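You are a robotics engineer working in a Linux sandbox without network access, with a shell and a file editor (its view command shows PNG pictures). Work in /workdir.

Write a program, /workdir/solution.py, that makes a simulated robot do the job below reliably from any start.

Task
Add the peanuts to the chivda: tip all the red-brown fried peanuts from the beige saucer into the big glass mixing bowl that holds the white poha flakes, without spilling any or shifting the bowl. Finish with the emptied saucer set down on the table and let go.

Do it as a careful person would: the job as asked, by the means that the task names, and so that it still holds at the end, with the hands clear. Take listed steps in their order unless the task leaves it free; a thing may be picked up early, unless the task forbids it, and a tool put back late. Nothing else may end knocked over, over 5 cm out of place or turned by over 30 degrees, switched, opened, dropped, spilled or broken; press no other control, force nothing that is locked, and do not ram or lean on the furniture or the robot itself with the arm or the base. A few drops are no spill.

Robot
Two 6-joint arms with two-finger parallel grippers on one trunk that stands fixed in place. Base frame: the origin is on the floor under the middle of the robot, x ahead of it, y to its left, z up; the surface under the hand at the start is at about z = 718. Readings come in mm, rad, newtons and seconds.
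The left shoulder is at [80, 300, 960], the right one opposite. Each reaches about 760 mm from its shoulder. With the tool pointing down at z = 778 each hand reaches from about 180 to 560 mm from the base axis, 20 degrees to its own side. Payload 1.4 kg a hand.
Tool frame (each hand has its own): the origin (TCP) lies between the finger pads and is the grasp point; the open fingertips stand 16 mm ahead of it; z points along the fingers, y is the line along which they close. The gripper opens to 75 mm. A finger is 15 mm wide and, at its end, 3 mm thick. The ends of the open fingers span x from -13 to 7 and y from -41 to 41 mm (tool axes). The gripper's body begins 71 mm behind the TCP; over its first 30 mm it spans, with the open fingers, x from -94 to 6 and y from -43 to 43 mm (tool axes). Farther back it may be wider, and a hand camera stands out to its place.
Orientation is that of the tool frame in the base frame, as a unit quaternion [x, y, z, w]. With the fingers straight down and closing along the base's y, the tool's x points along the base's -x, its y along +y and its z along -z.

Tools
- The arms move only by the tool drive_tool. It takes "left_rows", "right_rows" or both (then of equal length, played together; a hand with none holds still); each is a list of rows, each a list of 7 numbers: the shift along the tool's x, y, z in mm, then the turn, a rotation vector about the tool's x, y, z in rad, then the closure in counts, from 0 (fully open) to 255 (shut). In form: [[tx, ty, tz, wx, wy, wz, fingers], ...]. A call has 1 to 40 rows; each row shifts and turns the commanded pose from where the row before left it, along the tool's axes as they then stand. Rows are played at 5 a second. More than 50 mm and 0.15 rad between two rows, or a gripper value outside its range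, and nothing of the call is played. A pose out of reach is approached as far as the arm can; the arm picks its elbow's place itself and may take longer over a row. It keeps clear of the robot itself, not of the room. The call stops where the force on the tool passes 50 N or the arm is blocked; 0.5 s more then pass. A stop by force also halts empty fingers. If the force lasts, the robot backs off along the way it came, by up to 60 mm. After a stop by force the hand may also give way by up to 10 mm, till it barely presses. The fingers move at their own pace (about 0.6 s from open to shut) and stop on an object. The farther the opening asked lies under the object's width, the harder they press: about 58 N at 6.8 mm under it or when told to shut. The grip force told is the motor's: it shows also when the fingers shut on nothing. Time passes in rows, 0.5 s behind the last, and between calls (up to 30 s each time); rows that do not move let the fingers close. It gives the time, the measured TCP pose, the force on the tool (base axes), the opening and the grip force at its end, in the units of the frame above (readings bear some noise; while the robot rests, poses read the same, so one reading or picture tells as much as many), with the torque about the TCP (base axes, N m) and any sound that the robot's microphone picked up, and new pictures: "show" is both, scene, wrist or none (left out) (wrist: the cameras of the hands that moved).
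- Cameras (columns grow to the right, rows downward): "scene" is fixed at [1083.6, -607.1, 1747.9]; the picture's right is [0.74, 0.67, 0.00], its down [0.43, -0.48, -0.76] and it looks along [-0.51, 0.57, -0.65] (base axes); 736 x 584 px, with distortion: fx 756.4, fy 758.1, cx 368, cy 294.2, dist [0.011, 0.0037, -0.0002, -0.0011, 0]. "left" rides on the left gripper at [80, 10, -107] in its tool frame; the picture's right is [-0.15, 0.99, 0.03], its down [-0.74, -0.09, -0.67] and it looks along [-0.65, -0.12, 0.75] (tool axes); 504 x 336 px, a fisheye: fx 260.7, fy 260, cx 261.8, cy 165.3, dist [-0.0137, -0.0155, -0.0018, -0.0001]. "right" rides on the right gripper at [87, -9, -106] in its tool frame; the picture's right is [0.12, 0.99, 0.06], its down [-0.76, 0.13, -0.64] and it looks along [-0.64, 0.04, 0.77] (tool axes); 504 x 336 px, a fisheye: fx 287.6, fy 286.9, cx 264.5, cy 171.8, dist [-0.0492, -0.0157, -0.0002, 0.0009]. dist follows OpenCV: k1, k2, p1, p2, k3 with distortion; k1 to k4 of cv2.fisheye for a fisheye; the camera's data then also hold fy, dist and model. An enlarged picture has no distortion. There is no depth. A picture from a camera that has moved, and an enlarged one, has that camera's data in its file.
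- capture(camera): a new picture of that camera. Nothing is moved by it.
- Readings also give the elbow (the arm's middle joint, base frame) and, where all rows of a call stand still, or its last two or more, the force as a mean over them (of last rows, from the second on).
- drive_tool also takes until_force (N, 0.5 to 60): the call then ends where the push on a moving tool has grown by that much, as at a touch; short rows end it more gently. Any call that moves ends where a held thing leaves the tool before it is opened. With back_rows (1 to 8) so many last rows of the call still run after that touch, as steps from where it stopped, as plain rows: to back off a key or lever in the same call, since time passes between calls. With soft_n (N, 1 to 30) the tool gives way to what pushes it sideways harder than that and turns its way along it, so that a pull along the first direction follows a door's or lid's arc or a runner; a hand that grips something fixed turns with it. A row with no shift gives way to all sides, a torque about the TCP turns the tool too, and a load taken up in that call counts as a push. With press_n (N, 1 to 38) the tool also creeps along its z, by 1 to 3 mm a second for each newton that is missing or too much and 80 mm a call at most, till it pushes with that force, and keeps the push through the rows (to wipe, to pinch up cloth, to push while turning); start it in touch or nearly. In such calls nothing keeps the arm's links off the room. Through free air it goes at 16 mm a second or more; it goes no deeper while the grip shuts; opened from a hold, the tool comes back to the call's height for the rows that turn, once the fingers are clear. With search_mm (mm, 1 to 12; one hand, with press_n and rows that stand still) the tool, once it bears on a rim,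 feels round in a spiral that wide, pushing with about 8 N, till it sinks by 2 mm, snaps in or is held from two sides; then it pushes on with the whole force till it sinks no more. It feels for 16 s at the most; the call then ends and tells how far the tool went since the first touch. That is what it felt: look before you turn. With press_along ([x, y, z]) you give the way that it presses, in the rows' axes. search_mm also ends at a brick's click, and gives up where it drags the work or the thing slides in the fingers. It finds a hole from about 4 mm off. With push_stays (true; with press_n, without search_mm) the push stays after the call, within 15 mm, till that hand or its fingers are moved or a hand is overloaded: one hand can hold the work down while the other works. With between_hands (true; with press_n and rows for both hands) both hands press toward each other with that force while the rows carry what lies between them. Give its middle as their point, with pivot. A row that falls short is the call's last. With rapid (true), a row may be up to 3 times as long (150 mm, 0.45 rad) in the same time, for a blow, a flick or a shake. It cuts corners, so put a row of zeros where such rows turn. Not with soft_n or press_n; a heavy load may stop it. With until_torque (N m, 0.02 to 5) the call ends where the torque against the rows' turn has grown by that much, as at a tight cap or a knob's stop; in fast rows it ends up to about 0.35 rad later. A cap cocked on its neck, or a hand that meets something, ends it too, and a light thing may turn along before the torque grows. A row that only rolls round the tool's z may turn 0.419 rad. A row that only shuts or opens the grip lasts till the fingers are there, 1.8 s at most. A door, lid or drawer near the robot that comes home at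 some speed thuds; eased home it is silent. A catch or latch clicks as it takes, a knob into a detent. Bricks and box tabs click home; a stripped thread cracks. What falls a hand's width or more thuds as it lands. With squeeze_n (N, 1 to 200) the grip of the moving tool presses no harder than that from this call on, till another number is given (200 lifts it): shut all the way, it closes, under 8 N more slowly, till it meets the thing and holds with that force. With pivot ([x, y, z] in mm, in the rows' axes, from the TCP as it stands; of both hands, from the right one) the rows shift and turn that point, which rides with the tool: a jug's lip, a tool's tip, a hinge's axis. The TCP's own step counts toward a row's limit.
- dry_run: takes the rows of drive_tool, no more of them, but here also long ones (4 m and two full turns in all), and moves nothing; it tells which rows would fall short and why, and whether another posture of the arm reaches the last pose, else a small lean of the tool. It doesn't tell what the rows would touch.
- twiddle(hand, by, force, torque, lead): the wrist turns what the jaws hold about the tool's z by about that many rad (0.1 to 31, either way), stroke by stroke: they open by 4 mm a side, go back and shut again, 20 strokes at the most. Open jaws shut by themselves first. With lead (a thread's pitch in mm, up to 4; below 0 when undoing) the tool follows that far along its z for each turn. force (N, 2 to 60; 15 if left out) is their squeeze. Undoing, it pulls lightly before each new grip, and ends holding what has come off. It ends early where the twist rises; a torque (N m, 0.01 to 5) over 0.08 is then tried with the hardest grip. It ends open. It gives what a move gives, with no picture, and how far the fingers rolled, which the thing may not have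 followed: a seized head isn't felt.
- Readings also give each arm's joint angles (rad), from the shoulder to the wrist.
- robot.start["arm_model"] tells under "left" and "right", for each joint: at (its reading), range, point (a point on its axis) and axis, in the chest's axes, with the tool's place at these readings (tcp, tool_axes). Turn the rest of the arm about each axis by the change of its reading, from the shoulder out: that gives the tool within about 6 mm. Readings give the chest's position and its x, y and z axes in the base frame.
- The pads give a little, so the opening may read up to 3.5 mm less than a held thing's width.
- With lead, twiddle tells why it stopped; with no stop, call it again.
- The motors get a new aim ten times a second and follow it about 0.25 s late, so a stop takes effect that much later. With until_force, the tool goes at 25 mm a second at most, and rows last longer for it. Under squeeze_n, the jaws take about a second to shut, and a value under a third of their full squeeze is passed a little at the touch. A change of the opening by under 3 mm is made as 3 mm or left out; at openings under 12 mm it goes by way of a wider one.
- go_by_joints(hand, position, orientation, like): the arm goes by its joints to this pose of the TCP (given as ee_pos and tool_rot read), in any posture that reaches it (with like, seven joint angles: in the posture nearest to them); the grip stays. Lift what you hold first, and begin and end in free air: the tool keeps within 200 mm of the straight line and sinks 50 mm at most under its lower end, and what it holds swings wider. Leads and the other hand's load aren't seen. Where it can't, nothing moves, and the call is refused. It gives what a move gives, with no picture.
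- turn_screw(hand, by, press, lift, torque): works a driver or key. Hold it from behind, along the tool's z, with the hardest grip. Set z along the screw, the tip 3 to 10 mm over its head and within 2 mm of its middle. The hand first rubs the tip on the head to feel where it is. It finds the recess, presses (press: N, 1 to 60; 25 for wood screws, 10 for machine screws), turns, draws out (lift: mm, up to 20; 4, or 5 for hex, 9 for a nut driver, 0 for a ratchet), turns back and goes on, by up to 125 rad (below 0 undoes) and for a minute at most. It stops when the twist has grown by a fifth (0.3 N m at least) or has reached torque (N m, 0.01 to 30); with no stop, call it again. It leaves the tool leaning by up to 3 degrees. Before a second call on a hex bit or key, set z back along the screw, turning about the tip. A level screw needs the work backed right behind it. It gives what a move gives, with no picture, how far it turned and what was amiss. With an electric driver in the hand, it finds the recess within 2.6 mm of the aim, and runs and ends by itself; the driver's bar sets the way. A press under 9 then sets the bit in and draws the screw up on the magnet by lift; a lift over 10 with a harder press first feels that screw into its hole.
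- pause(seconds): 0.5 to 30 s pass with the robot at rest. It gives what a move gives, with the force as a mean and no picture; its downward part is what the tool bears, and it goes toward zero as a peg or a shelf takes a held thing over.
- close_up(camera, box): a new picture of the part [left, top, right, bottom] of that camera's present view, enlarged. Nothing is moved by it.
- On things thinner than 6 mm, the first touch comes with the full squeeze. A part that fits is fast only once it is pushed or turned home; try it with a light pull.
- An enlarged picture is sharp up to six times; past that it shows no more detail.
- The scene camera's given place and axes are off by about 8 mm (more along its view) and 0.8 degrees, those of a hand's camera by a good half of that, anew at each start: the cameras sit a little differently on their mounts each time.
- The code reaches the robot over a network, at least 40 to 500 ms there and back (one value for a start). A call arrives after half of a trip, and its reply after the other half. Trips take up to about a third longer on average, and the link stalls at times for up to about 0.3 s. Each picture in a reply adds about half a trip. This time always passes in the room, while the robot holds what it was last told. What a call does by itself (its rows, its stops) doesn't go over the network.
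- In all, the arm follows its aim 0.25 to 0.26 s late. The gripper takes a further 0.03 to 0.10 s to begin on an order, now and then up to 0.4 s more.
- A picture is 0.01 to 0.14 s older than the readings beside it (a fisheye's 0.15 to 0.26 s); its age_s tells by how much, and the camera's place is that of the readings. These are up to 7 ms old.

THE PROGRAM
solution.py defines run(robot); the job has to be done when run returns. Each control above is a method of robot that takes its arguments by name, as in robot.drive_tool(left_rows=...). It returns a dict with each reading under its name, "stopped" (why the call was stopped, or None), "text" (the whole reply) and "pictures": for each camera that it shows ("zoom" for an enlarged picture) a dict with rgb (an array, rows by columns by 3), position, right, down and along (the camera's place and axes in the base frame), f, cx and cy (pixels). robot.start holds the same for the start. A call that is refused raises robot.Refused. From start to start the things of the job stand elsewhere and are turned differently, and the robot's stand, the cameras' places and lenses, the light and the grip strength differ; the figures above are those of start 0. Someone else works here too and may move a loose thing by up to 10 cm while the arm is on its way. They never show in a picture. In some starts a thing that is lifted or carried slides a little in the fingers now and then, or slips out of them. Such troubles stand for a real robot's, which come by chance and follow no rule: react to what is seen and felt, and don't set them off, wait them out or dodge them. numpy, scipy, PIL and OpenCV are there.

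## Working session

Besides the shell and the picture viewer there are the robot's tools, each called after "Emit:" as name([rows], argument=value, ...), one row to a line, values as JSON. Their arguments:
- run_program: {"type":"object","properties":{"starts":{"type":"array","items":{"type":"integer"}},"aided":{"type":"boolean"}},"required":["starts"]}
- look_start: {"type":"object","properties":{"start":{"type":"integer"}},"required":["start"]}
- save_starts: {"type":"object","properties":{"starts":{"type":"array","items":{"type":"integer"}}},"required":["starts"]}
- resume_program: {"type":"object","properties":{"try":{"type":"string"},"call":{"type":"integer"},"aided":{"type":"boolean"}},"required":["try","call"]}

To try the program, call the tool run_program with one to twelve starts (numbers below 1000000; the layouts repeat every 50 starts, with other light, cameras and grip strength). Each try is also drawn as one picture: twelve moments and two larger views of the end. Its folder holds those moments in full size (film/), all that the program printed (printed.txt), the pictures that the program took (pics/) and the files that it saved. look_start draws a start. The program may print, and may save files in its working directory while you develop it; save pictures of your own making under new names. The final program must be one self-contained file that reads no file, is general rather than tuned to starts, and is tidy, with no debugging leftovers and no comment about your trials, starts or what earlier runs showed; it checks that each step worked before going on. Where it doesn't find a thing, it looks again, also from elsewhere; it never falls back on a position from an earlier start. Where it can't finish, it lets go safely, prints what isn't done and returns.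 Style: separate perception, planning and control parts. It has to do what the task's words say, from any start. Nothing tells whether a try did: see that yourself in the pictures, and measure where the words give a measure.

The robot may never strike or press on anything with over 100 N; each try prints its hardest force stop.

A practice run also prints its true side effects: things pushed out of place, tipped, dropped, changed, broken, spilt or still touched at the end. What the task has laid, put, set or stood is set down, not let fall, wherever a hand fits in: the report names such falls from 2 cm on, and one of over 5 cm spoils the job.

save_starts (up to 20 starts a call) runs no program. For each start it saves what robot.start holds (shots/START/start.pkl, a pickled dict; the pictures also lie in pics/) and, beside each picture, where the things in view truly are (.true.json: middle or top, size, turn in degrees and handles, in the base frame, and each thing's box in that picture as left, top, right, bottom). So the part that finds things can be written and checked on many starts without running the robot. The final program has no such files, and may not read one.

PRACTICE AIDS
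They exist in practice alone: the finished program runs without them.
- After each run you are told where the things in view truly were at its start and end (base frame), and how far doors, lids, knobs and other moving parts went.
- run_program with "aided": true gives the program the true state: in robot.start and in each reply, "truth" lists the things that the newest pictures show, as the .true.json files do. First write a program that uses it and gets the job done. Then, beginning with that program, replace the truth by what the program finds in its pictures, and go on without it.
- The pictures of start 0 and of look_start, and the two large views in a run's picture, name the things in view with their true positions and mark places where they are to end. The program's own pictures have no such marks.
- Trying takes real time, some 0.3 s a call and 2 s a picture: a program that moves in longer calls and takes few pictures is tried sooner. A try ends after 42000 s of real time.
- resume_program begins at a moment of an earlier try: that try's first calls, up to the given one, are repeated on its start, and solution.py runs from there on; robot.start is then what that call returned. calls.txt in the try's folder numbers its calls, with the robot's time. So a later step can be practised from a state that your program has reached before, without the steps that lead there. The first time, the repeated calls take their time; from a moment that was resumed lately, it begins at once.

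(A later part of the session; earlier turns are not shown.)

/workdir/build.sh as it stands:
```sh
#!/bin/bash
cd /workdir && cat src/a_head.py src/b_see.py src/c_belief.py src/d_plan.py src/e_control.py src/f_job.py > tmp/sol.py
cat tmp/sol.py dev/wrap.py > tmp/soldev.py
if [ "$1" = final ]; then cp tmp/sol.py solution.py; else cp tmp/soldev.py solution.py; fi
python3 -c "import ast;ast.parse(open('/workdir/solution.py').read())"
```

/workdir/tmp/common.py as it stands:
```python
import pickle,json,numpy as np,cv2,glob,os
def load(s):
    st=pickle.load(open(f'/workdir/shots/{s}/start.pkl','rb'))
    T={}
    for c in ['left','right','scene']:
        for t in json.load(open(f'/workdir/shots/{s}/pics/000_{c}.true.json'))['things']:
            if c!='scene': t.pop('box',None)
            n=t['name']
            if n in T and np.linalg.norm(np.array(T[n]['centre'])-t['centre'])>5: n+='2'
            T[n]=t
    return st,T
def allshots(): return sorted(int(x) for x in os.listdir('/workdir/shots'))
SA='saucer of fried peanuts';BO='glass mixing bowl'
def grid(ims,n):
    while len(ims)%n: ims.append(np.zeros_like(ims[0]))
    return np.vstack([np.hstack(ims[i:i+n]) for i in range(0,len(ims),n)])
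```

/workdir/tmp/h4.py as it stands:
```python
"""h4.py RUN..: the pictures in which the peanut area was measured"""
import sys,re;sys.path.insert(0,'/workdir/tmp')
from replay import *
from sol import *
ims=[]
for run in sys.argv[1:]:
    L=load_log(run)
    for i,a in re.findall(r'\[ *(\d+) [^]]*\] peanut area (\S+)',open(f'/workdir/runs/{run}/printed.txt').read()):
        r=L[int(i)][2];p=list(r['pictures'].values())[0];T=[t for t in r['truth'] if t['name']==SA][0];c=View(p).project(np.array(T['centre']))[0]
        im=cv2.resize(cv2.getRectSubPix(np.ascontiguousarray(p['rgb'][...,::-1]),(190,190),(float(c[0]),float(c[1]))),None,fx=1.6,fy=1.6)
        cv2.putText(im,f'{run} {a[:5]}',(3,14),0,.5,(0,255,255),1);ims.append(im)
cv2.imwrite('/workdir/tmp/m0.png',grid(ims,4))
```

View /workdir/tmp/m0.png

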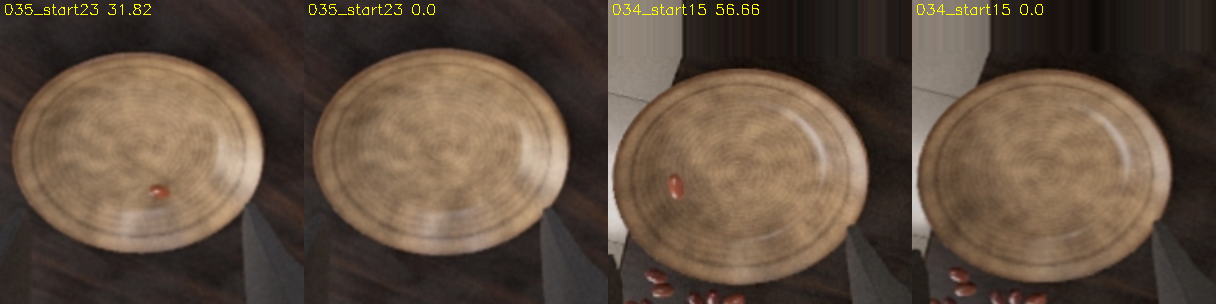

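```bash
cd /workdir && export OMP_NUM_THREADS=1 && python3 tmp/h4.py 041_start18 041_start2 041_start13 && grep -v " move " runs/041_start18/printed.txt | cut -c1-210 | head -120
```

```text
[  0   0.0] == prepare left 1 zero [0. 0. 0. 0. 0. 0.] cam [0. 0. 0.] F [0. 0. 0. 0. 0. 0.]
[  0   0.0] == survey left 1 zero [0. 0. 0. 0. 0. 0.] cam [0. 0. 0.] F [0. 0. 0. 0. 0. 0.]
[  1   0.0] sees bowl scene True [727.9  64.8 945.7] r 90.2 [12.9 -5.2 21.7] (1.00 1.00 d60 s1.6)
[  1   0.0] sees saucer scene True [347.9 -86.3 857.4] r 73.6 [15.9  2.7 19.4] (0.88 0.99 d60 s0.2) (0.67 0.67 d60 s66.3)
[  4   7.0] sees bowl scene True [729.4  67.  943.2] r 90.5 [14.4 -3.  19.2] (1.00 1.00 d0 s0.1) (1.00 1.00 d60 s0.1)
[  4   7.0] sees saucer scene True [349.  -88.2 858. ] r 73.6 [17.   0.8 20. ] (1.00 1.00 d0 s1.0) (1.00 1.00 d60 s0.6)
[  7  13.3] sees bowl left True [723.5  72.1 925. ] r 91.8 [8.5 2.1 1. ] (0.93 0.93 d0 s1.9) (0.93 0.93 d60 s1.1)
[  9  17.6] sees saucer left True [333.5 -88.2 840.3] r 75.0 [1.5 0.8 2.3] (0.99 1.00 d0 s1.9) (0.99 1.00 d60 s1.2)
[  9  17.6] == approach left -1 zero [ 0.5 -0.3 -0.1  1.7  0.5 -0.9] cam [2.4 1.4 0.5] F [-0.1 -0.9  1.4  0.1 -0.1 -0.1]
[ 10  19.5] grip 15.0 14.9 0.1
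[ 13  25.7] sees saucer left True [334.1 -88.5 834. ] r 75.4 [ 2.1  0.5 -4. ] (0.88 1.00 d0 s1.8) (0.88 1.00 d60 s1.6)
[ 15  30.0] sees saucer left True [333.5 -89.3 833.6] r 75.4 [ 1.5 -0.3 -4.4] (0.86 1.00 d0 s1.2) (0.86 1.00 d60 s0.3)
[ 17  31.6] sees saucer left True [333.5 -89.3 833.2] r 75.4 [ 1.5 -0.3 -4.8] (0.87 1.00 d0 s0.2) (0.87 1.00 d60 s0.1)
[ 19  34.5] sees saucer left True [333.4 -89.5 833.4] r 75.4 [ 1.4 -0.5 -4.6] (0.79 0.96 d0 s0.1) (0.79 0.96 d60 s0.1)
[ 20  37.0] grip 0.0 4.7 8.2
[ 21  38.0] grip 0.0 4.4 26.7
[ 21  38.0] seat 4.4 step -1.9 off 3.2
[ 22  39.2] grip 15.0 15.4 0.0
[ 23  39.2] sees saucer left True [335.2 -90.4 833.3] r 75.4 [ 1.2 -1.4 -4.7] (0.82 0.97 d0 s0.5) (0.82 0.97 d60 s0.0)
[ 25  41.0] sees saucer left True [335.7 -90.1 833.2] r 75.4 [ 1.7 -1.1 -4.8] (0.82 0.98 d0 s1.2) (0.82 0.98 d60 s0.1)
[ 27  42.7] sees saucer left True [335.8 -90.1 833.4] r 75.4 [ 1.8 -1.1 -4.6] (0.81 0.98 d0 s0.3) (0.81 0.98 d60 s0.2)
[ 28  44.3] grip 0.0 4.3 9.9
[ 29  45.8] grip 0.0 4.0 27.7
[ 29  45.8] seat 4.0 step 0.0 off 2.8
[ 30  45.8] hold bite [-1.4  1.4] cx -8.0 rot [ 2.5  0.3 -0.3] op 4.0 tilt 2.3 true 2 err [ 2.1 -2.9 -4. ] 
[ 33  50.9] hold bite [-1.4  1.4] cx -8.0 rot [ 2.5  0.3 -0.3] op 4.0 tilt 0.5 true 0 err [ 2.  -5.  -1.4] 
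[ 33  50.9] == line_up left -1 zero [ 0.4 -0.1  0.3  1.3  0.6 -2.1] cam [2.5 1.2 0.5] F [ 0.3 -0.8  1.  -1.2 -0.2  0.2]
[ 35  56.2] hold bite [-10.9   2. ] cx -7.0 rot [ 1.9  0.5 -0.5] op 3.8 tilt 0.1 true 1 err [8.  3.1 0.7] lip [36. -7. 61.] gap 29 hand 50
[ 35  56.2] == put_back left -1 zero [ 0.4 -0.1  0.3  1.3  0.6 -2.1] cam [2.5 1.2 0.5] F [ 0.5  2.  -1.9 -1.2  1.3 -0.6]
[ 35  56.2] == level left -1 zero [ 0.4 -0.1  0.3  1.3  0.6 -2.1] cam [2.5 1.2 0.5] F [ 0.5  2.  -1.9 -1.2  1.3 -0.6]
[ 37  61.5] hold bite [-14.2   1.7] cx -3.1 rot [-2.3  1.7 -1.6] op 3.8 tilt 4.5 true 5 err [ 1.6 -3.3 -2. ] 
[ 39  67.0] == let_go left -1 zero [ 0.4 -0.1  0.3  1.3  0.6 -2.1] cam [2.5 1.2 0.5] F [ 0.3  2.6 -0.2 -1.9  2.5 -0.5]
[ 40  68.6] grip 15.0 14.8 0.1
[ 43  75.8] grip 75.0 74.5 0.0
Setback: the saucer slid by 10 mm in the fingers
[ 43  75.8] == prepare left -1 zero [ 0.4 -0.1  0.3  1.3  0.6 -2.1] cam [2.5 1.2 0.5] F [-0.8 -3.   1.2  0.3 -1.  -1.4]
[ 43  75.8] == survey left -1 zero [ 0.4 -0.1  0.3  1.3  0.6 -2.1] cam [2.5 1.2 0.5] F [-0.8 -3.   1.2  0.3 -1.  -1.4]
[ 44  75.8] sees bowl scene True [722.4  70.3 921. ] r 92.4 [ 7.4  0.3 -3. ] (1.00 1.00 d0 s0.5) (1.00 1.00 d60 s0.4)
[ 44  75.8] sees saucer scene True [337.6 -89.6 833.5] r 75.4 [ 2.6 -0.6 -4.5] (1.00 1.00 d0 s0.8) (1.00 1.00 d60 s0.6)
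[ 45  75.8] sees bowl scene True [722.6  70.4 921.1] r 92.4 [ 7.6  0.4 -2.9] (1.00 1.00 d0 s0.5) (1.00 1.00 d60 s0.4)
[ 45  75.8] sees saucer scene True [338.  -89.4 833.5] r 75.4 [ 3.  -0.4 -4.5] (1.00 1.00 d0 s0.6) (1.00 1.00 d60 s0.6)
[ 47  80.5] sees bowl left True [722.   70.3 921. ] r 92.5 [ 7.   0.3 -3. ] (1.00 1.00 d0 s1.3) (1.00 1.00 d60 s0.0)
[ 49  85.0] sees saucer left True [336.4 -89.4 833.1] r 75.6 [ 1.4 -0.4 -4.9] (0.93 0.99 d0 s1.0) (0.93 0.99 d60 s0.2)
[ 49  85.0] == approach left -1 zero [ 0.5 -0.3  0.5  1.4  0.9 -1.8] cam [2.5 1.  0.7] F [-1.  -0.8 -2.2  1.   0.1 -1.7]
[ 50  88.7] grip 15.0 14.6 0.0
[ 53  95.1] sees saucer left True [336.5 -90.  832.7] r 75.6 [ 1.5 -1.  -5.3] (0.90 1.00 d0 s1.0) (0.90 1.00 d60 s0.6)
[ 55  99.2] sees saucer left True [336.5 -90.1 832.8] r 75.6 [ 1.5 -1.1 -5.2] (0.86 1.00 d0 s0.2) (0.86 1.00 d60 s0.2)
[ 57 102.0] sees saucer left True [336.8 -90.2 832.8] r 75.6 [ 1.8 -1.2 -5.2] (0.81 0.97 d0 s1.3) (0.81 0.97 d60 s1.0)
[ 59 103.7] sees saucer left True [336.9 -90.1 833. ] r 75.5 [ 1.9 -1.1 -5. ] (0.83 0.99 d0 s1.2) (0.83 0.99 d60 s0.2)
[ 61 105.3] sees saucer left True [336.9 -90.1 833.2] r 75.5 [ 1.9 -1.1 -4.8] (0.81 0.96 d0 s0.5) (0.81 0.96 d60 s0.0)
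[ 62 107.6] grip 0.0 4.8 8.1
[ 63 108.6] grip 0.0 4.6 26.2
[ 63 108.6] seat 4.6 step 3.7 off 3.8
[ 64 109.8] grip 15.0 14.5 0.0
[ 65 109.8] sees saucer left True [337.6 -89.1 833.3] r 75.5 [ 0.6 -1.1 -4.7] (0.81 0.97 d0 s0.2) (0.81 0.97 d60 s0.0)
[ 67 112.0] sees saucer left True [337.5 -89.3 833.2] r 75.5 [ 0.5 -1.3 -4.8] (0.79 0.96 d0 s0.6) (0.79 0.96 d60 s0.2)
[ 69 113.7] sees saucer left True [337.5 -89.3 833.3] r 75.5 [ 0.5 -1.3 -4.7] (0.80 0.96 d0 s0.1) (0.80 0.96 d60 s-0.0)
[ 70 115.5] grip 0.0 5.3 7.6
[ 71 116.5] grip 0.0 5.0 26.4
[ 71 116.5] seat 5.0 step -8.2 off 5.4
[ 72 117.7] grip 15.0 15.1 0.0
[ 73 117.7] sees saucer left True [339.2 -88.9 833.3] r 75.5 [ 1.2 -1.9 -4.7] (0.82 0.98 d0 s0.4) (0.82 0.98 d60 s0.0)
[ 75 120.4] sees saucer left True [339.5 -88.6 833.2] r 75.5 [ 1.5 -1.6 -4.8] (0.82 0.97 d0 s0.5) (0.82 0.97 d60 s-0.0)
[ 77 122.1] sees saucer left True [339.6 -88.5 833.1] r 75.5 [ 1.6 -1.5 -4.9] (0.81 0.97 d0 s0.2) (0.81 0.97 d60 s-0.0)
[ 78 124.4] grip 0.0 4.6 7.9
[ 79 125.4] grip 0.0 4.2 26.1
[ 79 125.4] seat 4.2 step 0.0 off 1.1
[ 80 125.4] hold bite [-2.7  2.4] cx -7.7 rot [ 3.1 -0.5  0.5] op 4.2 tilt 2.7 true 2 err [ 2.3 -4.4 -4. ] 
[ 83 130.5] hold bite [-2.7  2.4] cx -7.7 rot [ 3.1 -0.5  0.5] op 4.2 tilt 0.2 true 1 err [ 1.3 -5.3 -3.4] 
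[ 83 130.5] == line_up left -1 zero [ 0.4 -0.2  0.3  1.3  0.8 -2.1] cam [2.5 1.  0.7] F [-0.7 -1.7  0.7 -1.  -2.5 -1.6]
[ 85 135.7] hold bite [-6.4  2. ] cx -8.5 rot [ 2.8 -0.7  0.6] op 4.2 tilt 0.7 true 1 err [9.6 5.2 0.6] lip [ 61. -38.  68.] gap 37 hand 54
[ 85 135.7] sees bowl left True [717.   66.9 925. ] r 91.6 [ 2.  -3.1  1. ] (0.29 1.00 d0 s3.2) (0.29 1.00 d60 s0.8)
[ 87 138.8] hold bite [-6.6  1.8] cx -8.5 rot [ 2.8 -0.7  0.6] op 4.1 tilt 20.0 true 20 err [ 7.2 -2.8  2.5] lip [ 8. -6. 47.] gap 39 hand 61
[ 87 138.8] sees bowl left True [716.8  66.8 924.7] r 91.6 [ 1.8 -3.2  0.7] (0.28 0.87 d0 s3.5) (0.28 0.87 d60 s3.2)
[ 89 142.2] hold bite [-6.6  1.8] cx -8.5 rot [ 2.8 -0.7  0.6] op 4.1 tilt 39.7 true 39 err [ 8.6 -1.9  5.2] lip [-6. -7. 28.] gap 36 hand 67
[ 89 142.2] sees bowl left True [716.6  66.5 924.9] r 91.5 [ 1.6 -3.5  0.9] (0.35 0.98 d0 s0.7) (0.35 0.98 d60 s0.7)
[ 91 144.1] hold bite [-5.2  1.4] cx -6.7 rot [ 2.6 -0.8  0.8] op 4.1 tilt 40.1 true 39 err [ 6.9 -3.   4.3] lip [-6. -5. 20.] gap 30 hand 61
[ 93 148.4] hold bite [-5.2  1.4] cx -6.7 rot [ 2.6 -0.8  0.8] op 4.1 tilt 59.8 true 59 err [ 6.9 -1.6  7.2] lip [-13.  -4.   4.] gap 30 hand 63
[ 95 152.1] hold bite [-5.8  1. ] cx -6.9 rot [ 3.  -1.1  1.1] op 4.0 tilt 75.1 true 74 err [ 7.7 -1.8  9.4] lip [-9. -4.  4.] gap 37 hand 70
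[ 97 156.6] hold bite [-5.8  1. ] cx -6.9 rot [ 3.  -1.1  1.1] op 4.0 tilt 89.9 true 89 err [ 7.1 -3.4  9.6] lip [-7. -4.  3.] gap 39 hand 73
[ 99 161.1] hold bite [-5.8  1. ] cx -6.9 rot [ 3.  -1.1  1.1] op 4.0 tilt 105.1 true 104 err [ 6.6 -6.3  9.4] lip [-7. -6.  6.] gap 40 hand 52
[102 167.1] hold bite [-5.8  1. ] cx -6.9 rot [ 3.  -1.1  1.1] op 4.0 tilt 119.8 true 119 err [ 5.9 -8.1 11. ] lip [-5. -8. 11.] gap 40 hand 35
[102 167.1] == put_back left -1 zero [ 0.1 -0.3  0.3  1.5  1.  -2. ] cam [2.6 1.  0.8] F [ 0.1  3.3 -0.4  0.2 -1.1  2.1]
[102 167.1] == level left -1 zero [ 0.1 -0.3  0.3  1.5  1.  -2. ] cam [2.6 1.  0.8] F [ 0.1  3.3 -0.4  0.2 -1.1  2.1]
[104 174.4] hold bite [-5.8  1. ] cx -6.9 rot [ 3.  -1.1  1.1] op 4.0 tilt 0.5 true 1 err [ 8.5 -0.4  3.1] lip [ 52. -35.  66.] gap 34 hand 50
[106 179.5] hold bite [-5.8  1. ] cx -6.9 rot [ 3.  -1.1  1.1] op 4.1 tilt 0.2 true 1 err [ 1.5 -9.1 -3.7] 
[108 185.1] == let_go left -1 zero [ 0.1 -0.3  0.3  1.5  1.  -2. ] cam [2.6 1.  0.8] F [0.6 4.1 2.1 0.  0.4 1.1]
[109 186.3] grip 15.0 15.0 0.0
[112 193.6] grip 75.0 74.8 0.2
[112 193.6] == check_result left -1 zero [ 0.1 -0.3  0.3  1.5  1.  -2. ] cam [2.6 1.  0.8] F [ 1.1 -0.6 -0.5  1.5  0.8  0.7]
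[114 198.0] sees saucer left True [335.1 -84.7 834.1] r 75.2 [-1.9 -4.7 -3.9] (0.98 1.00 d0 s4.5) (0.98 1.00 d60 s0.2)
[114 198.0] peanut area 597.1492817889788
Setback: peanuts are left in the saucer
[114 198.0] == prepare left -1 zero [ 0.1 -0.3  0.4  1.4  1.1 -1.9] cam [2.7 1.  0.7] F [ 0.6 -0.5  0.2 -0.4  1.   0.6]
[114 198.0] == survey left -1 zero [ 0.1 -0.3  0.4  1.4  1.1 -1.9] cam [2.7 1.  0.7] F [ 0.6 -0.5  0.2 -0.4  1.   0.6]
[115 198.0] sees bowl scene True [717.   67.2 925. ] r 91.5 [ 2.  -2.8  1. ] (1.00 1.00 d0 s0.7) (1.00 1.00 d60 s0.7)
[115 198.0] sees saucer scene True [336.4 -82.  834.4] r 75.2 [-0.6 -2.  -3.6] (0.94 0.98 d0 s2.1) (0.94 0.98 d60 s0.3)
[116 198.0] sees bowl scene True [717.   67.8 925.3] r 91.6 [ 2.  -2.2  1.3] (1.00 1.00 d0 s0.6) (1.00 1.00 d60 s0.6)
[116 198.0] sees saucer scene True [336.9 -81.7 834.4] r 75.2 [-0.1 -1.7 -3.6] (0.97 1.00 d0 s0.3) (0.97 1.00 d60 s0.2)
[118 202.8] sees bowl left True [717.1  67.8 925.1] r 91.6 [ 2.1 -2.2  1.1] (1.00 1.00 d0 s1.3) (1.00 1.00 d60 s0.3)
[120 207.0] sees saucer left True [336.3 -81.5 834.4] r 75.3 [-0.7 -1.5 -3.6] (0.93 1.00 d0 s0.7) (0.93 1.00 d60 s0.2)
[120 207.0] == approach left -1 zero [ 0.3 -0.5  0.6  1.5  1.2 -1.8] cam [2.7 0.9 0.9] F [ 0.7 -1.9  2.4 -2.2  0.3  0.3]
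[121 210.7] grip 15.0 14.8 0.0
[124 216.9] sees saucer left True [336.4 -81.6 834.3] r 75.2 [-0.6 -1.6 -3.7] (0.89 1.00 d0 s0.7) (0.89 1.00 d60 s0.7)
[126 220.9] sees saucer left True [336.3 -81.7 834.3] r 75.2 [-0.7 -1.7 -3.7] (0.85 0.98 d0 s0.6) (0.85 0.98 d60 s0.1)
[128 224.0] sees saucer left True [336.1 -81.9 834. ] r 75.3 [-0.9 -1.9 -4. ] (0.82 1.00 d0 s3.6) (0.82 1.00 d60 s1.4)
[130 225.6] sees saucer left True [336.  -81.9 833.8] r 75.3 [-1.  -1.9 -4.2] (0.82 1.00 d0 s1.7) (0.82 1.00 d60 s0.9)
[132 227.2] sees saucer left True [336.  -81.9 833.6] r 75.3 [-1.  -1.9 -4.4] (0.82 1.00 d0 s0.9) (0.82 1.00 d60 s0.6)
[133 229.6] grip 0.0 4.6 8.8
[134 230.6] grip 0.0 4.3 25.5
[134 230.6] seat 4.3 step 0.0 off -1.2
[135 230.6] hold bite [2.3 1.6] cx -5.9 rot [ 2.1  0.1 -0.1] op 4.3 tilt 1.5 true 2 err [-2.3 -1.4 -2.2] 
[138 235.7] hold bite [2.3 1.6] cx -5.9 rot [ 2.1  0.1 -0.1] op 4.2 tilt 0.7 true 1 err [-2.  -3.1 -1.2] 
[138 235.7] == line_up left -1 zero [ 0.3 -0.5  0.6  1.4  1.4 -1.9] cam [2.7 0.9 0.9] F [ 1.2  0.8 -5.1  3.7  1.1  1. ]
[140 240.9] hold bite [2.3 1.6] cx -5.9 rot [ 2.1  0.1 -0.1] op 4.2 tilt 0.8 true 0 err [2.1 0.2 5.1] lip [ 68. -41.  71.] gap 40 hand 51
[140 240.9] sees bowl left True [715.8  66.6 926. ] r 91.5 [ 0.8 -3.4  2. ] (0.30 0.95 d0 s1.5) (0.30 0.95 d60 s0.5)
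[142 244.0] hold bite [2.3 1.6] cx -5.9 rot [ 2.1  0.1 -0.1] op 4.2 tilt 19.8 true 19 err [ 1.4 -3.2  6.2] lip [ 6. -3. 48.] gap 40 hand 56
[142 244.0] sees bowl left True [715.8  66.6 925.7] r 91.5 [ 0.8 -3.4  1.7] (0.29 0.92 d0 s2.6) (0.29 0.92 d60 s2.3)
[144 247.3] hold bite [2.3 1.6] cx -5.9 rot [ 2.1  0.1 -0.1] op 4.2 tilt 39.8 true 39 err [ 2.3 -2.9  6.7] lip [-9. -2. 22.] gap 31 hand 57
[144 247.3] sees bowl left True [715.7  66.5 925.9] r 91.4 [ 0.7 -3.5  1.9] (0.35 1.00 d0 s1.0) (0.35 1.00 d60 s1.0)
```

View /workdir/tmp/m0.png

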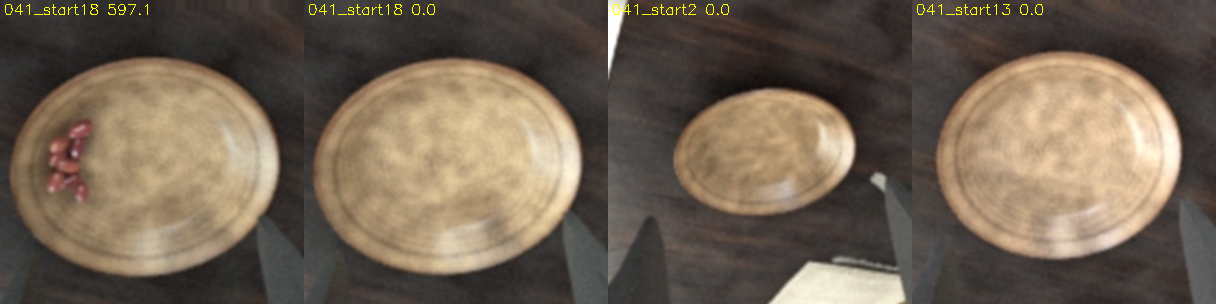

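```bash
cd /workdir && ls runs/041_start18/pics | head -80 | tr '\n' ' '; cat tmp/show.py; cat runs/041_start18/calls.txt | sed -n 90,108p | cut -c1-150
```

```text
000_left.json 000_left.png 000_right.json 000_right.png 000_scene.json 000_scene.png 001_scene.json 001_scene.png 005_scene.json 005_scene.png 009_left.json 009_left.png 011_left.json 011_left.png 017_left.json 017_left.png 019_left.json 019_left.png 022_left.json 022_left.png 024_left.json 024_left.png 029_left.json 029_left.png 031_left.json 031_left.png 034_left.json 034_left.png 037_left.json 037_left.png 041_left.json 041_left.png 044_left.json 044_left.png 047_left.json 047_left.png 056_scene.json 056_scene.png 057_scene.json 057_scene.png 059_left.json 059_left.png 062_left.json 062_left.png 067_left.json 067_left.png 070_left.json 070_left.png 072_left.json 072_left.png 074_left.json 074_left.png 077_left.json 077_left.png 081_left.json 081_left.png 084_left.json 084_left.png 086_left.json 086_left.png 090_left.json 090_left.png 093_left.json 093_left.png 095_left.json 095_left.png 098_left.json 098_left.png 102_left.json 102_left.png 105_left.json 105_left.png 107_left.json 107_left.png 109_left.json 109_left.png 112_left.json 112_left.png 114_left.json 114_left.png import sys,glob;sys.path.insert(0,'/workdir/tmp')
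from common import *
n=int(sys.argv[1]);w=int(sys.argv[2]);fs=sys.argv[3:]
ims=[]
for f in fs:
    i=cv2.imread(f)
    if not ims: h=int(w*i.shape[0]/i.shape[1])
    i=cv2.resize(i,(w,h),interpolation=cv2.INTER_AREA); cv2.putText(i,'/'.join(x for x in f.split('/')[-3:] if x not in('pics','film'))[:-4],(3,14),0,.45,(0,255,255),1);ims.append(i)
cv2.imwrite(os.environ.get('O','/workdir/tmp/m0.png'),grid(ims,n))
90 144.1 s drive_tool
91 144.2 s capture
92 148.4 s drive_tool
93 148.5 s capture
94 152.1 s drive_tool
95 152.2 s capture
96 156.6 s drive_tool
97 156.7 s capture
98 161.1 s drive_tool
99 161.2 s capture
100 165.0 s drive_tool
101 167.1 s pause
102 167.2 s capture
103 174.4 s drive_tool
104 174.5 s capture
105 179.5 s drive_tool
106 179.6 s capture
107 182.2 s drive_tool
108 185.1 s drive_tool
```

```bash
cd /workdir && export OMP_NUM_THREADS=1; ls runs/041_start18/pics/*.png | sed -n 38,52p | tr '\n' ' '; python3 tmp/show.py 4 400 $(ls runs/041_start18/pics/*.png | sed -n 41,48p)
```

```text
runs/041_start18/pics/109_left.png runs/041_start18/pics/112_left.png runs/041_start18/pics/114_left.png runs/041_start18/pics/117_left.png runs/041_start18/pics/119_left.png runs/041_start18/pics/122_left.png runs/041_start18/pics/125_left.png runs/041_start18/pics/128_left.png runs/041_start18/pics/130_left.png runs/041_start18/pics/140_left.png runs/041_start18/pics/141_scene.png runs/041_start18/pics/142_scene.png runs/041_start18/pics/144_left.png runs/041_start18/pics/146_left.png runs/041_start18/pics/151_left.png 
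```

View /workdir/tmp/m0.png

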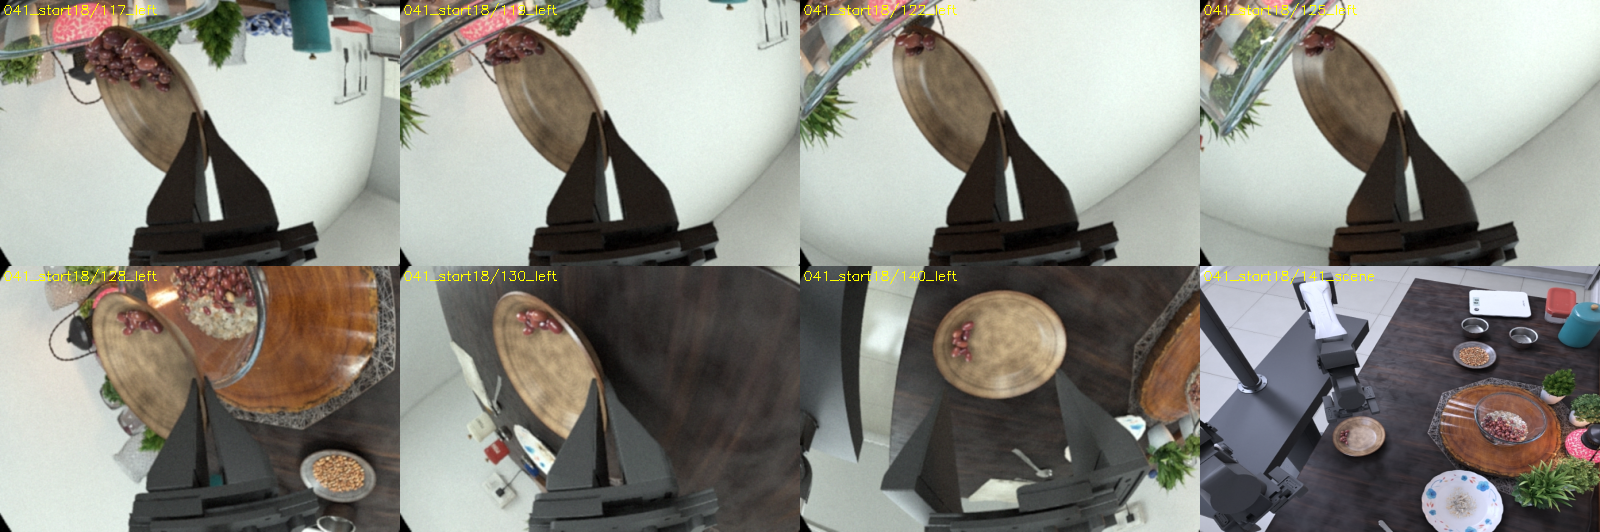

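```bash
cd /workdir && ./build.sh final && wc -l solution.py && grep -n "truth\|pickle\|open(" solution.py
```

```text
1326 solution.py
```

Emit:
run_program(starts=[149,132,133,136,101,107])

```text
start 149: the program ran to its end; ended at 138 s after 71 calls; force stops 0; side effects: none; picture: runs/042_start149/film.png
truly, at the start (base frame, mm): saucer of fried peanuts middle [420.0, 65.0, 885.0], turned 102.0 degrees; glass mixing bowl middle [804.0, 308.0, 943.0], turned -141.0 degrees; teaspoon middle [703.0, -225.0, 877.0], turned -10.0 degrees
truly, at the end (base frame, mm): saucer of fried peanuts middle [413.0, 68.0, 885.0], turned 96.0 degrees; glass mixing bowl middle [804.0, 310.0, 943.0], turned -139.0 degrees; teaspoon middle [703.0, -225.0, 877.0], turned -10.0 degrees
Done: the saucer was tipped out over the bowl and stands empty on the table.

start 132: the program ran to its end; ended at 152 s after 91 calls; force stops 0; side effects: none; picture: runs/042_start132/film.png
truly, at the start (base frame, mm): saucer of fried peanuts middle [461.0, -287.0, 861.0], turned 148.0 degrees; glass mixing bowl middle [798.0, -175.0, 919.0], turned -77.0 degrees; steel snack bowl middle [637.0, 328.0, 869.0], turned -122.0 degrees; saucer of chana dal middle [689.0, 188.0, 858.0], turned -109.0 degrees; kitchen scale tare button middle [650.0, 498.0, 866.0], slid to -0.0 (shut 0.0, open 2.0); steel snack bowl middle [786.0, 324.0, 869.0], turned -91.0 degrees; flowered plate middle [711.0, -443.0, 859.0], turned -68.0 degrees; kitchen scale middle [748.0, 547.0, 856.0], turned -96.0 degrees; spoon middle [589.0, -588.0, 855.0], turned -23.0 degrees
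truly, at the end (base frame, mm): saucer of fried peanuts middle [460.0, -288.0, 861.0], turned 151.0 degrees; glass mixing bowl middle [798.0, -175.0, 919.0], turned -77.0 degrees; steel snack bowl middle [637.0, 328.0, 869.0], turned -122.0 degrees; saucer of chana dal middle [689.0, 188.0, 858.0], turned -109.0 degrees
truly, parts that move: kitchen scale tare button slides from 0 (shut) to 2 (open) mm: -0 at the start, -0 to -0 on the way, -0 at the end
Done: the saucer was tipped out over the bowl and stands empty on the table.

start 133: the program ran to its end; ended at 254 s after 146 calls; force stops 0; side effects: none; picture: runs/042_start133/film.png
truly, at the start (base frame, mm): saucer of fried peanuts middle [392.0, 36.0, 858.0], turned 73.0 degrees; glass mixing bowl middle [804.0, 289.0, 915.0], turned -175.0 degrees; teaspoon middle [664.0, -218.0, 851.0], turned -4.0 degrees; napkin middle [703.0, -358.0, 845.0], its own corners [[595.0, -254.0, 844.0], [595.0, -261.0, 845.0], [603.0, -259.0, 846.0], [607.0, -256.0, 848.0]], 26% lying open; spoon middle [654.0, -122.0, 852.0], turned -6.0 degrees; round wooden board middle [786.0, 321.0, 857.0], turned -89.0 degrees; saucer of chana dal middle [649.0, 612.0, 855.0], turned -49.0 degrees; openwork place mat middle [808.0, 325.0, 844.0], turned -89.0 degrees; flowered plate middle [742.0, 35.0, 856.0], turned -61.0 degrees
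truly, at the end (base frame, mm): saucer of fried peanuts middle [384.0, 41.0, 858.0], turned 69.0 degrees; glass mixing bowl middle [804.0, 289.0, 915.0], turned -175.0 degrees; teaspoon middle [664.0, -218.0, 851.0], turned -4.0 degrees; napkin middle [703.0, -358.0, 845.0], its own corners [[595.0, -254.0, 844.0], [595.0, -261.0, 845.0], [603.0, -259.0, 846.0], [607.0, -256.0, 848.0]], 26% lying open
Setback: peanuts are left in the saucer
Done: the saucer was tipped out over the bowl and stands empty on the table.

start 136: the program ran to its end; ended at 131 s after 77 calls; force stops 0; side effects: none; picture: runs/042_start136/film.png
truly, at the start (base frame, mm): saucer of fried peanuts middle [402.0, -68.0, 816.0], turned -71.0 degrees; glass mixing bowl middle [787.0, 59.0, 872.0], turned -46.0 degrees; saucer of chana dal middle [651.0, 370.0, 813.0], turned -110.0 degrees; steel snack bowl middle [590.0, 511.0, 824.0], turned -129.0 degrees; flowered plate middle [733.0, -238.0, 814.0], turned -60.0 degrees; teaspoon middle [667.0, -470.0, 809.0], turned -14.0 degrees; spoon middle [715.0, -409.0, 811.0], turned 7.0 degrees; kitchen scale tare button middle [548.0, 652.0, 821.0], slid to -0.0 (shut 0.0, open 2.0); steel snack bowl middle [761.0, 479.0, 824.0], turned -69.0 degrees
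truly, at the end (base frame, mm): saucer of fried peanuts middle [406.0, -72.0, 816.0], turned -75.0 degrees; glass mixing bowl middle [787.0, 59.0, 872.0], turned -46.0 degrees; saucer of chana dal middle [651.0, 370.0, 813.0], turned -110.0 degrees; steel snack bowl middle [590.0, 511.0, 824.0], turned -129.0 degrees
truly, parts that move: kitchen scale tare button slides from 0 (shut) to 2 (open) mm: -0 at the start, -0 to -0 on the way, -0 at the end
Done: the saucer was tipped out over the bowl and stands empty on the table.

start 101: the program ran to its end; ended at 400 s after 255 calls; force stops 0; side effects: spilled 9 ml or g; spilled 9 ml, and the words allow no drop; something was spilt; picture: runs/042_start101/film.png
truly, at the start (base frame, mm): saucer of fried peanuts middle [370.0, -30.0, 815.0], turned -177.0 degrees; glass mixing bowl middle [700.0, 130.0, 871.0], turned -63.0 degrees; spoon middle [562.0, -281.0, 810.0], turned 3.0 degrees; saucer of chana dal middle [533.0, 453.0, 812.0], turned -58.0 degrees; teaspoon middle [604.0, -369.0, 807.0], turned -24.0 degrees; flowered plate middle [658.0, -121.0, 813.0], turned -59.0 degrees; round wooden board middle [690.0, 170.0, 814.0], turned -87.0 degrees; napkin middle [635.0, -520.0, 802.0], its own corners [[522.0, -419.0, 801.0], [523.0, -426.0, 802.0], [530.0, -424.0, 803.0], [534.0, -420.0, 805.0]], 26% lying open; steel snack bowl middle [498.0, 620.0, 822.0], turned -122.0 degrees; openwork place mat middle [712.0, 174.0, 801.0], turned -87.0 degrees; salt cup middle [784.0, -353.0, 812.0], turned -142.0 degrees; chilli cup middle [783.0, -207.0, 812.0], turned -102.0 degrees; artificial fir tree middle [808.0, 344.0, 886.0], turned -87.0 degrees; steel snack bowl middle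 [629.0, 636.0, 822.0], turned -124.0 degrees
truly, at the end (base frame, mm): saucer of fried peanuts middle [401.0, 88.0, 815.0], turned 32.0 degrees; glass mixing bowl middle [700.0, 130.0, 871.0], turned -63.0 degrees; saucer of chana dal middle [533.0, 453.0, 812.0], turned -58.0 degrees; spoon middle [562.0, -281.0, 810.0], turned 3.0 degrees; steel snack bowl middle [498.0, 620.0, 822.0], turned -122.0 degrees; teaspoon middle [604.0, -369.0, 807.0], turned -24.0 degrees
Setback: the left arm was stopped: stopped in row 8 (left hand): the held thing left the tool; the commanded pose is now the measured one
Setback: the left arm was stopped: stopped in row 12 (left hand): the held thing left the tool; the commanded pose is now the measured one
Setback: the saucer slid by 13 mm in the fingers
Setback: the left arm was stopped: stopped in row 5 (left hand): the held thing left the tool; the commanded pose is now the measured one
Done: the saucer was tipped out over the bowl and stands empty on the table.
The saucer slipped out of the fingers on the way; peanuts may have been spilt.

start 107: the program ran to its end; ended at 130 s after 64 calls; force stops 0; side effects: none; picture: runs/042_start107/film.png
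truly, at the start (base frame, mm): saucer of fried peanuts middle [334.0, 61.0, 749.0], turned 11.0 degrees; glass mixing bowl middle [645.0, 145.0, 800.0], turned -6.0 degrees; teaspoon middle [525.0, -341.0, 742.0], turned 5.0 degrees; saucer of chana dal middle [520.0, 419.0, 746.0], turned -107.0 degrees; spoon middle [575.0, -267.0, 744.0], turned -5.0 degrees; napkin middle [570.0, -486.0, 737.0], its own corners [[471.0, -391.0, 736.0], [471.0, -397.0, 737.0], [478.0, -395.0, 738.0], [481.0, -392.0, 739.0]], 26% lying open; steel snack bowl middle [447.0, 559.0, 756.0], turned -148.0 degrees; flowered plate middle [604.0, -123.0, 747.0], turned -61.0 degrees; salt cup middle [680.0, -337.0, 746.0], turned -90.0 degrees; round wooden board middle [644.0, 140.0, 748.0], turned -89.0 degrees; openwork place mat middle [665.0, 143.0, 736.0], turned -89.0 degrees; steel snack bowl middle [597.0, 564.0, 756.0], turned -69.0 degrees; artificial fir tree middle [758.0, 295.0, 814.0], turned -89.0 degrees; chilli cup middle [777.0, -192.0, 746.0], turned -108.0 degrees; kitchen scale tare button middle [429.0, 694.0, 754.0], slid to -0.0 (shut 0.0, open 2.0); artificial spider plant middle [754.0, -59.0, 829.0], turned -89.0 degrees
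truly, at the end (base frame, mm): saucer of fried peanuts middle [326.0, 51.0, 749.0], turned 6.0 degrees; glass mixing bowl middle [645.0, 145.0, 800.0], turned -6.0 degrees; teaspoon middle [525.0, -341.0, 742.0], turned 5.0 degrees; steel snack bowl middle [447.0, 559.0, 756.0], turned -148.0 degrees; saucer of chana dal middle [520.0, 419.0, 746.0], turned -107.0 degrees; spoon middle [575.0, -267.0, 744.0], turned -5.0 degrees
truly, parts that move: kitchen scale tare button slides from 0 (shut) to 2 (open) mm: -0 at the start, -0 to -0 on the way, -0 at the end
Done: the saucer was tipped out over the bowl and stands empty on the table.
```

View /workdir/runs/042_start101/film.png

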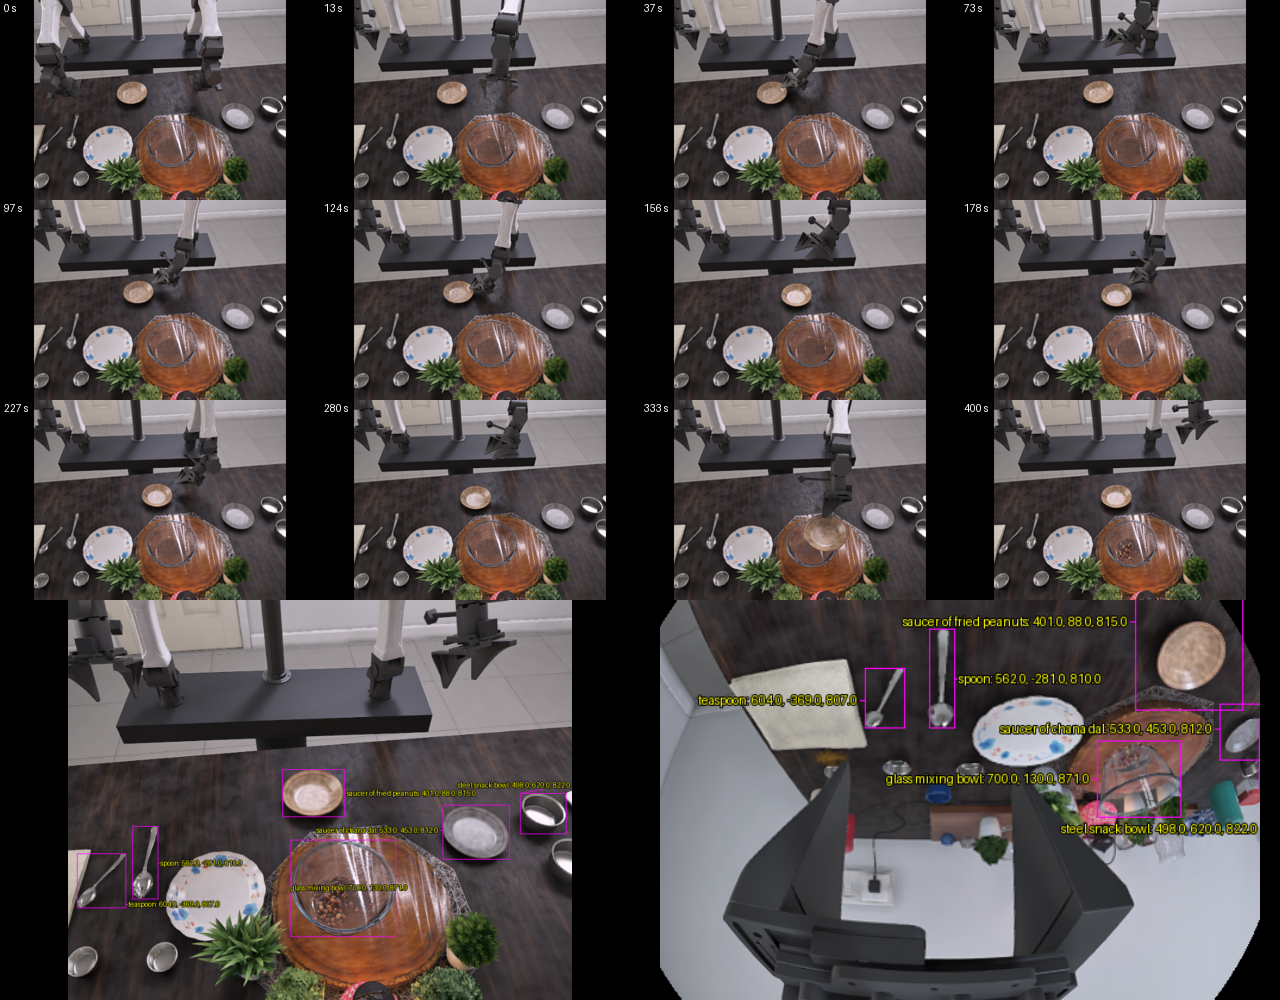

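```bash
cd /workdir && ./build.sh && cat tmp/sm.py; cat tmp/h1.py
```

```text
# one-line summaries of runs
import sys,re,glob
for d in sys.argv[1:]:
  for f in sorted(glob.glob(f'/workdir/runs/{d}*/printed.txt')):
    t=open(f).read();L=t.split('\n');num=lambda s:[float(x) for x in s.split()]
    H=[l for l in L if '] hold ' in l]
    print('*',f.split('/')[-2],*re.findall(r'== approach (\w+ -?1)',t),t.split()[-1],'s',[l[:110] for l in L if re.search('Setback|Error|Not done',l)] or '','' if 'Done' in t else 'NOT DONE','area',[x[:5] for x in re.findall(r'peanut area (\S+)',t)])
    print('   seat',*re.findall(r'\] seat (\S+)',t),'off',*re.findall(r' off (\S+)',t))
    if not H: continue
    k=L.index(H[0]);m=[l for l in L[:k] if ' move ' in l][-1]
    print('   in',re.search(r'err (\[.*?\])',m)[1],'rot',re.search(r'rot (\[.*?\])',H[0])[1],re.search(r'tilt \S+',H[0])[0],'| bite',*['%.0f'%num(re.search(r'bite \[(.*?)\]',l)[1])[0] for l in H],'| cx',*['%.0f'%float(re.search(r'cx (\S+)',l)[1]) for l in H if 'cx' in l],'| op',*dict.fromkeys(re.search(r'op (\S+)',l)[1] for l in H))
    P=[(num(m[1]),float(m[2]),float(m[3]),float(re.search(r'tilt (\S+)',l)[1])) for l in H for m in [re.search(r'lip \[(.*?)\] gap (\S+) hand (\S+)',l)] if m]
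    if P and '-' not in sys.argv: print('   lip',*['(%.0f %.0f %.0f)'%tuple(p[0]) for p in P if p[3]>50][::2],'gap',min(p[1] for p in P),'hand',min(p[2] for p in P),'bowl',''.join(c[0].upper() if o=='True' else c[0] for c,o in re.findall(r'sees bowl (\w+) (\w+)',t)))
"""h1.py N RUN..: hand pictures from the last before the grip on"""
import sys;sys.path.insert(0,'/workdir/tmp')
from replay import *
n=int(sys.argv[1]);ims=[]
for run in sys.argv[2:]:
    L=load_log(run);k=[i for i,e in enumerate(L) if 'squeeze_n' in e[1]][0];hand=[a for a in L[k][1] if a.endswith('_rows')][0][:-5]
    js=[i for i in range(k-1,len(L)) if L[i][0]=='capture' and hand in L[i][2]['pictures']][:n]
    from sol import Rotation
    side=1 if Rotation.from_quat(L[k][2][hand+'_tool_rot']).as_matrix()[2,1]>0 else -1
    for j in js:
        im=np.ascontiguousarray(L[j][2]['pictures'][hand]['rgb'][:240,(110 if side<0 else 210):(310 if side<0 else 410),::-1])
        im=cv2.resize(im,None,fx=1.3,fy=1.3,interpolation=cv2.INTER_CUBIC);cv2.putText(im,f'{run[9:]} c{j}',(3,14),0,.5,(0,255,255),1);ims.append(im)
cv2.imwrite('/workdir/tmp/m0.png',grid(ims,n))
```

Emit:
run_program(starts=[101,149,133], aided=true)

```text
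start 101: the program ran to its end; ended at 200 s after 120 calls; force stops 0; side effects: none; picture: runs/043_start101/film.png
truly, at the start (base frame, mm): saucer of fried peanuts middle [370.0, -30.0, 815.0], turned -177.0 degrees; glass mixing bowl middle [700.0, 130.0, 871.0], turned -63.0 degrees; spoon middle [562.0, -281.0, 810.0], turned 3.0 degrees; saucer of chana dal middle [533.0, 453.0, 812.0], turned -58.0 degrees; teaspoon middle [604.0, -369.0, 807.0], turned -24.0 degrees; flowered plate middle [658.0, -121.0, 813.0], turned -59.0 degrees; round wooden board middle [690.0, 170.0, 814.0], turned -87.0 degrees; napkin middle [635.0, -520.0, 802.0], its own corners [[522.0, -419.0, 801.0], [523.0, -426.0, 802.0], [530.0, -424.0, 803.0], [534.0, -420.0, 805.0]], 26% lying open; steel snack bowl middle [498.0, 620.0, 822.0], turned -122.0 degrees; openwork place mat middle [712.0, 174.0, 801.0], turned -87.0 degrees; salt cup middle [784.0, -353.0, 812.0], turned -142.0 degrees; chilli cup middle [783.0, -207.0, 812.0], turned -102.0 degrees; artificial fir tree middle [808.0, 344.0, 886.0], turned -87.0 degrees; steel snack bowl middle [629.0, 636.0, 822.0], turned -124.0 degrees
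truly, at the end (base frame, mm): saucer of fried peanuts middle [375.0, 7.0, 815.0], turned 178.0 degrees; glass mixing bowl middle [700.0, 130.0, 871.0], turned -63.0 degrees; saucer of chana dal middle [533.0, 453.0, 812.0], turned -58.0 degrees; spoon middle [562.0, -281.0, 810.0], turned 3.0 degrees; teaspoon middle [604.0, -369.0, 807.0], turned -24.0 degrees; steel snack bowl middle [498.0, 620.0, 822.0], turned -122.0 degrees; napkin middle [635.0, -520.0, 802.0], its own corners [[522.0, -419.0, 801.0], [523.0, -426.0, 802.0], [530.0, -424.0, 803.0], [534.0, -420.0, 805.0]], 26% lying open
                                                                                                                                                                                                                                                                                                                                                                                                                                                                                                                                                                                                                                                                                                                                                                                                                                                                                                                                                                                                                                                                                                                                                                                                                                                                                                                                                                                                                                                                                                                                                                                                                                                                                                                                                                                                                                                                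                                                                                                                                                                                                                                                                                                                                                                                                                                                                                                                                                                                                                                                                                                                          end 200.3

start 149: the program ran to its end; ended at 133 s after 72 calls; force stops 0; side effects: none; picture: runs/043_start149/film.png
truly, at the start (base frame, mm): saucer of fried peanuts middle [420.0, 65.0, 885.0], turned 102.0 degrees; glass mixing bowl middle [804.0, 308.0, 943.0], turned -141.0 degrees; teaspoon middle [703.0, -225.0, 877.0], turned -10.0 degrees
truly, at the end (base frame, mm): saucer of fried peanuts middle [415.0, 68.0, 885.0], turned 98.0 degrees; glass mixing bowl middle [804.0, 308.0, 943.0], turned -141.0 degrees; teaspoon middle [703.0, -225.0, 877.0], turned -10.0 degrees
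                                                                                                                                                                                                                                                                                                                                                                                                                                                                                                                                                                                                                                                                                                                                                                                                                                                                                                                                                                                                                                                                                                                                                                                                                                                                                                                                                                                                                                                                                                                                                                                                                                                                                                                                                                                                                                                                                                                                                                                                                                                                                                                                                                                                                                                                                                                                                                                                                                                                                                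                                                                                          end 132.7

start 133: the program ran to its end; ended at 128 s after 67 calls; force stops 0; side effects: none; picture: runs/043_start133/film.png
truly, at the start (base frame, mm): saucer of fried peanuts middle [392.0, 36.0, 858.0], turned 73.0 degrees; glass mixing bowl middle [804.0, 289.0, 915.0], turned -175.0 degrees; teaspoon middle [664.0, -218.0, 851.0], turned -4.0 degrees; napkin middle [703.0, -358.0, 845.0], its own corners [[595.0, -254.0, 844.0], [595.0, -261.0, 845.0], [603.0, -259.0, 846.0], [607.0, -256.0, 848.0]], 26% lying open; spoon middle [654.0, -122.0, 852.0], turned -6.0 degrees; round wooden board middle [786.0, 321.0, 857.0], turned -89.0 degrees; saucer of chana dal middle [649.0, 612.0, 855.0], turned -49.0 degrees; openwork place mat middle [808.0, 325.0, 844.0], turned -89.0 degrees; flowered plate middle [742.0, 35.0, 856.0], turned -61.0 degrees
truly, at the end (base frame, mm): saucer of fried peanuts middle [393.0, 41.0, 858.0], turned 76.0 degrees; glass mixing bowl middle [804.0, 289.0, 915.0], turned -175.0 degrees; teaspoon middle [664.0, -218.0, 851.0], turned -4.0 degrees; napkin middle [703.0, -358.0, 845.0], its own corners [[595.0, -254.0, 844.0], [595.0, -261.0, 845.0], [603.0, -259.0, 846.0], [607.0, -256.0, 848.0]], 26% lying open; saucer of chana dal middle [649.0, 612.0, 855.0], turned -49.0 degrees
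                                                                                                                                                                                                                                                                                                                                                                                                                                                                                                                                                                                                                                                                                                                                                                                                                                                                                                                                                                                                                                                                                                                                                                                                                                                                                                                                                                                                                                                                                                                                                                                                                                                                                                                                                                                                                                                                                                                                                                                                                                                                                                                                                                                                                                                                                                                                                                                                                                                                                                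                                                                                          end 127.8
```

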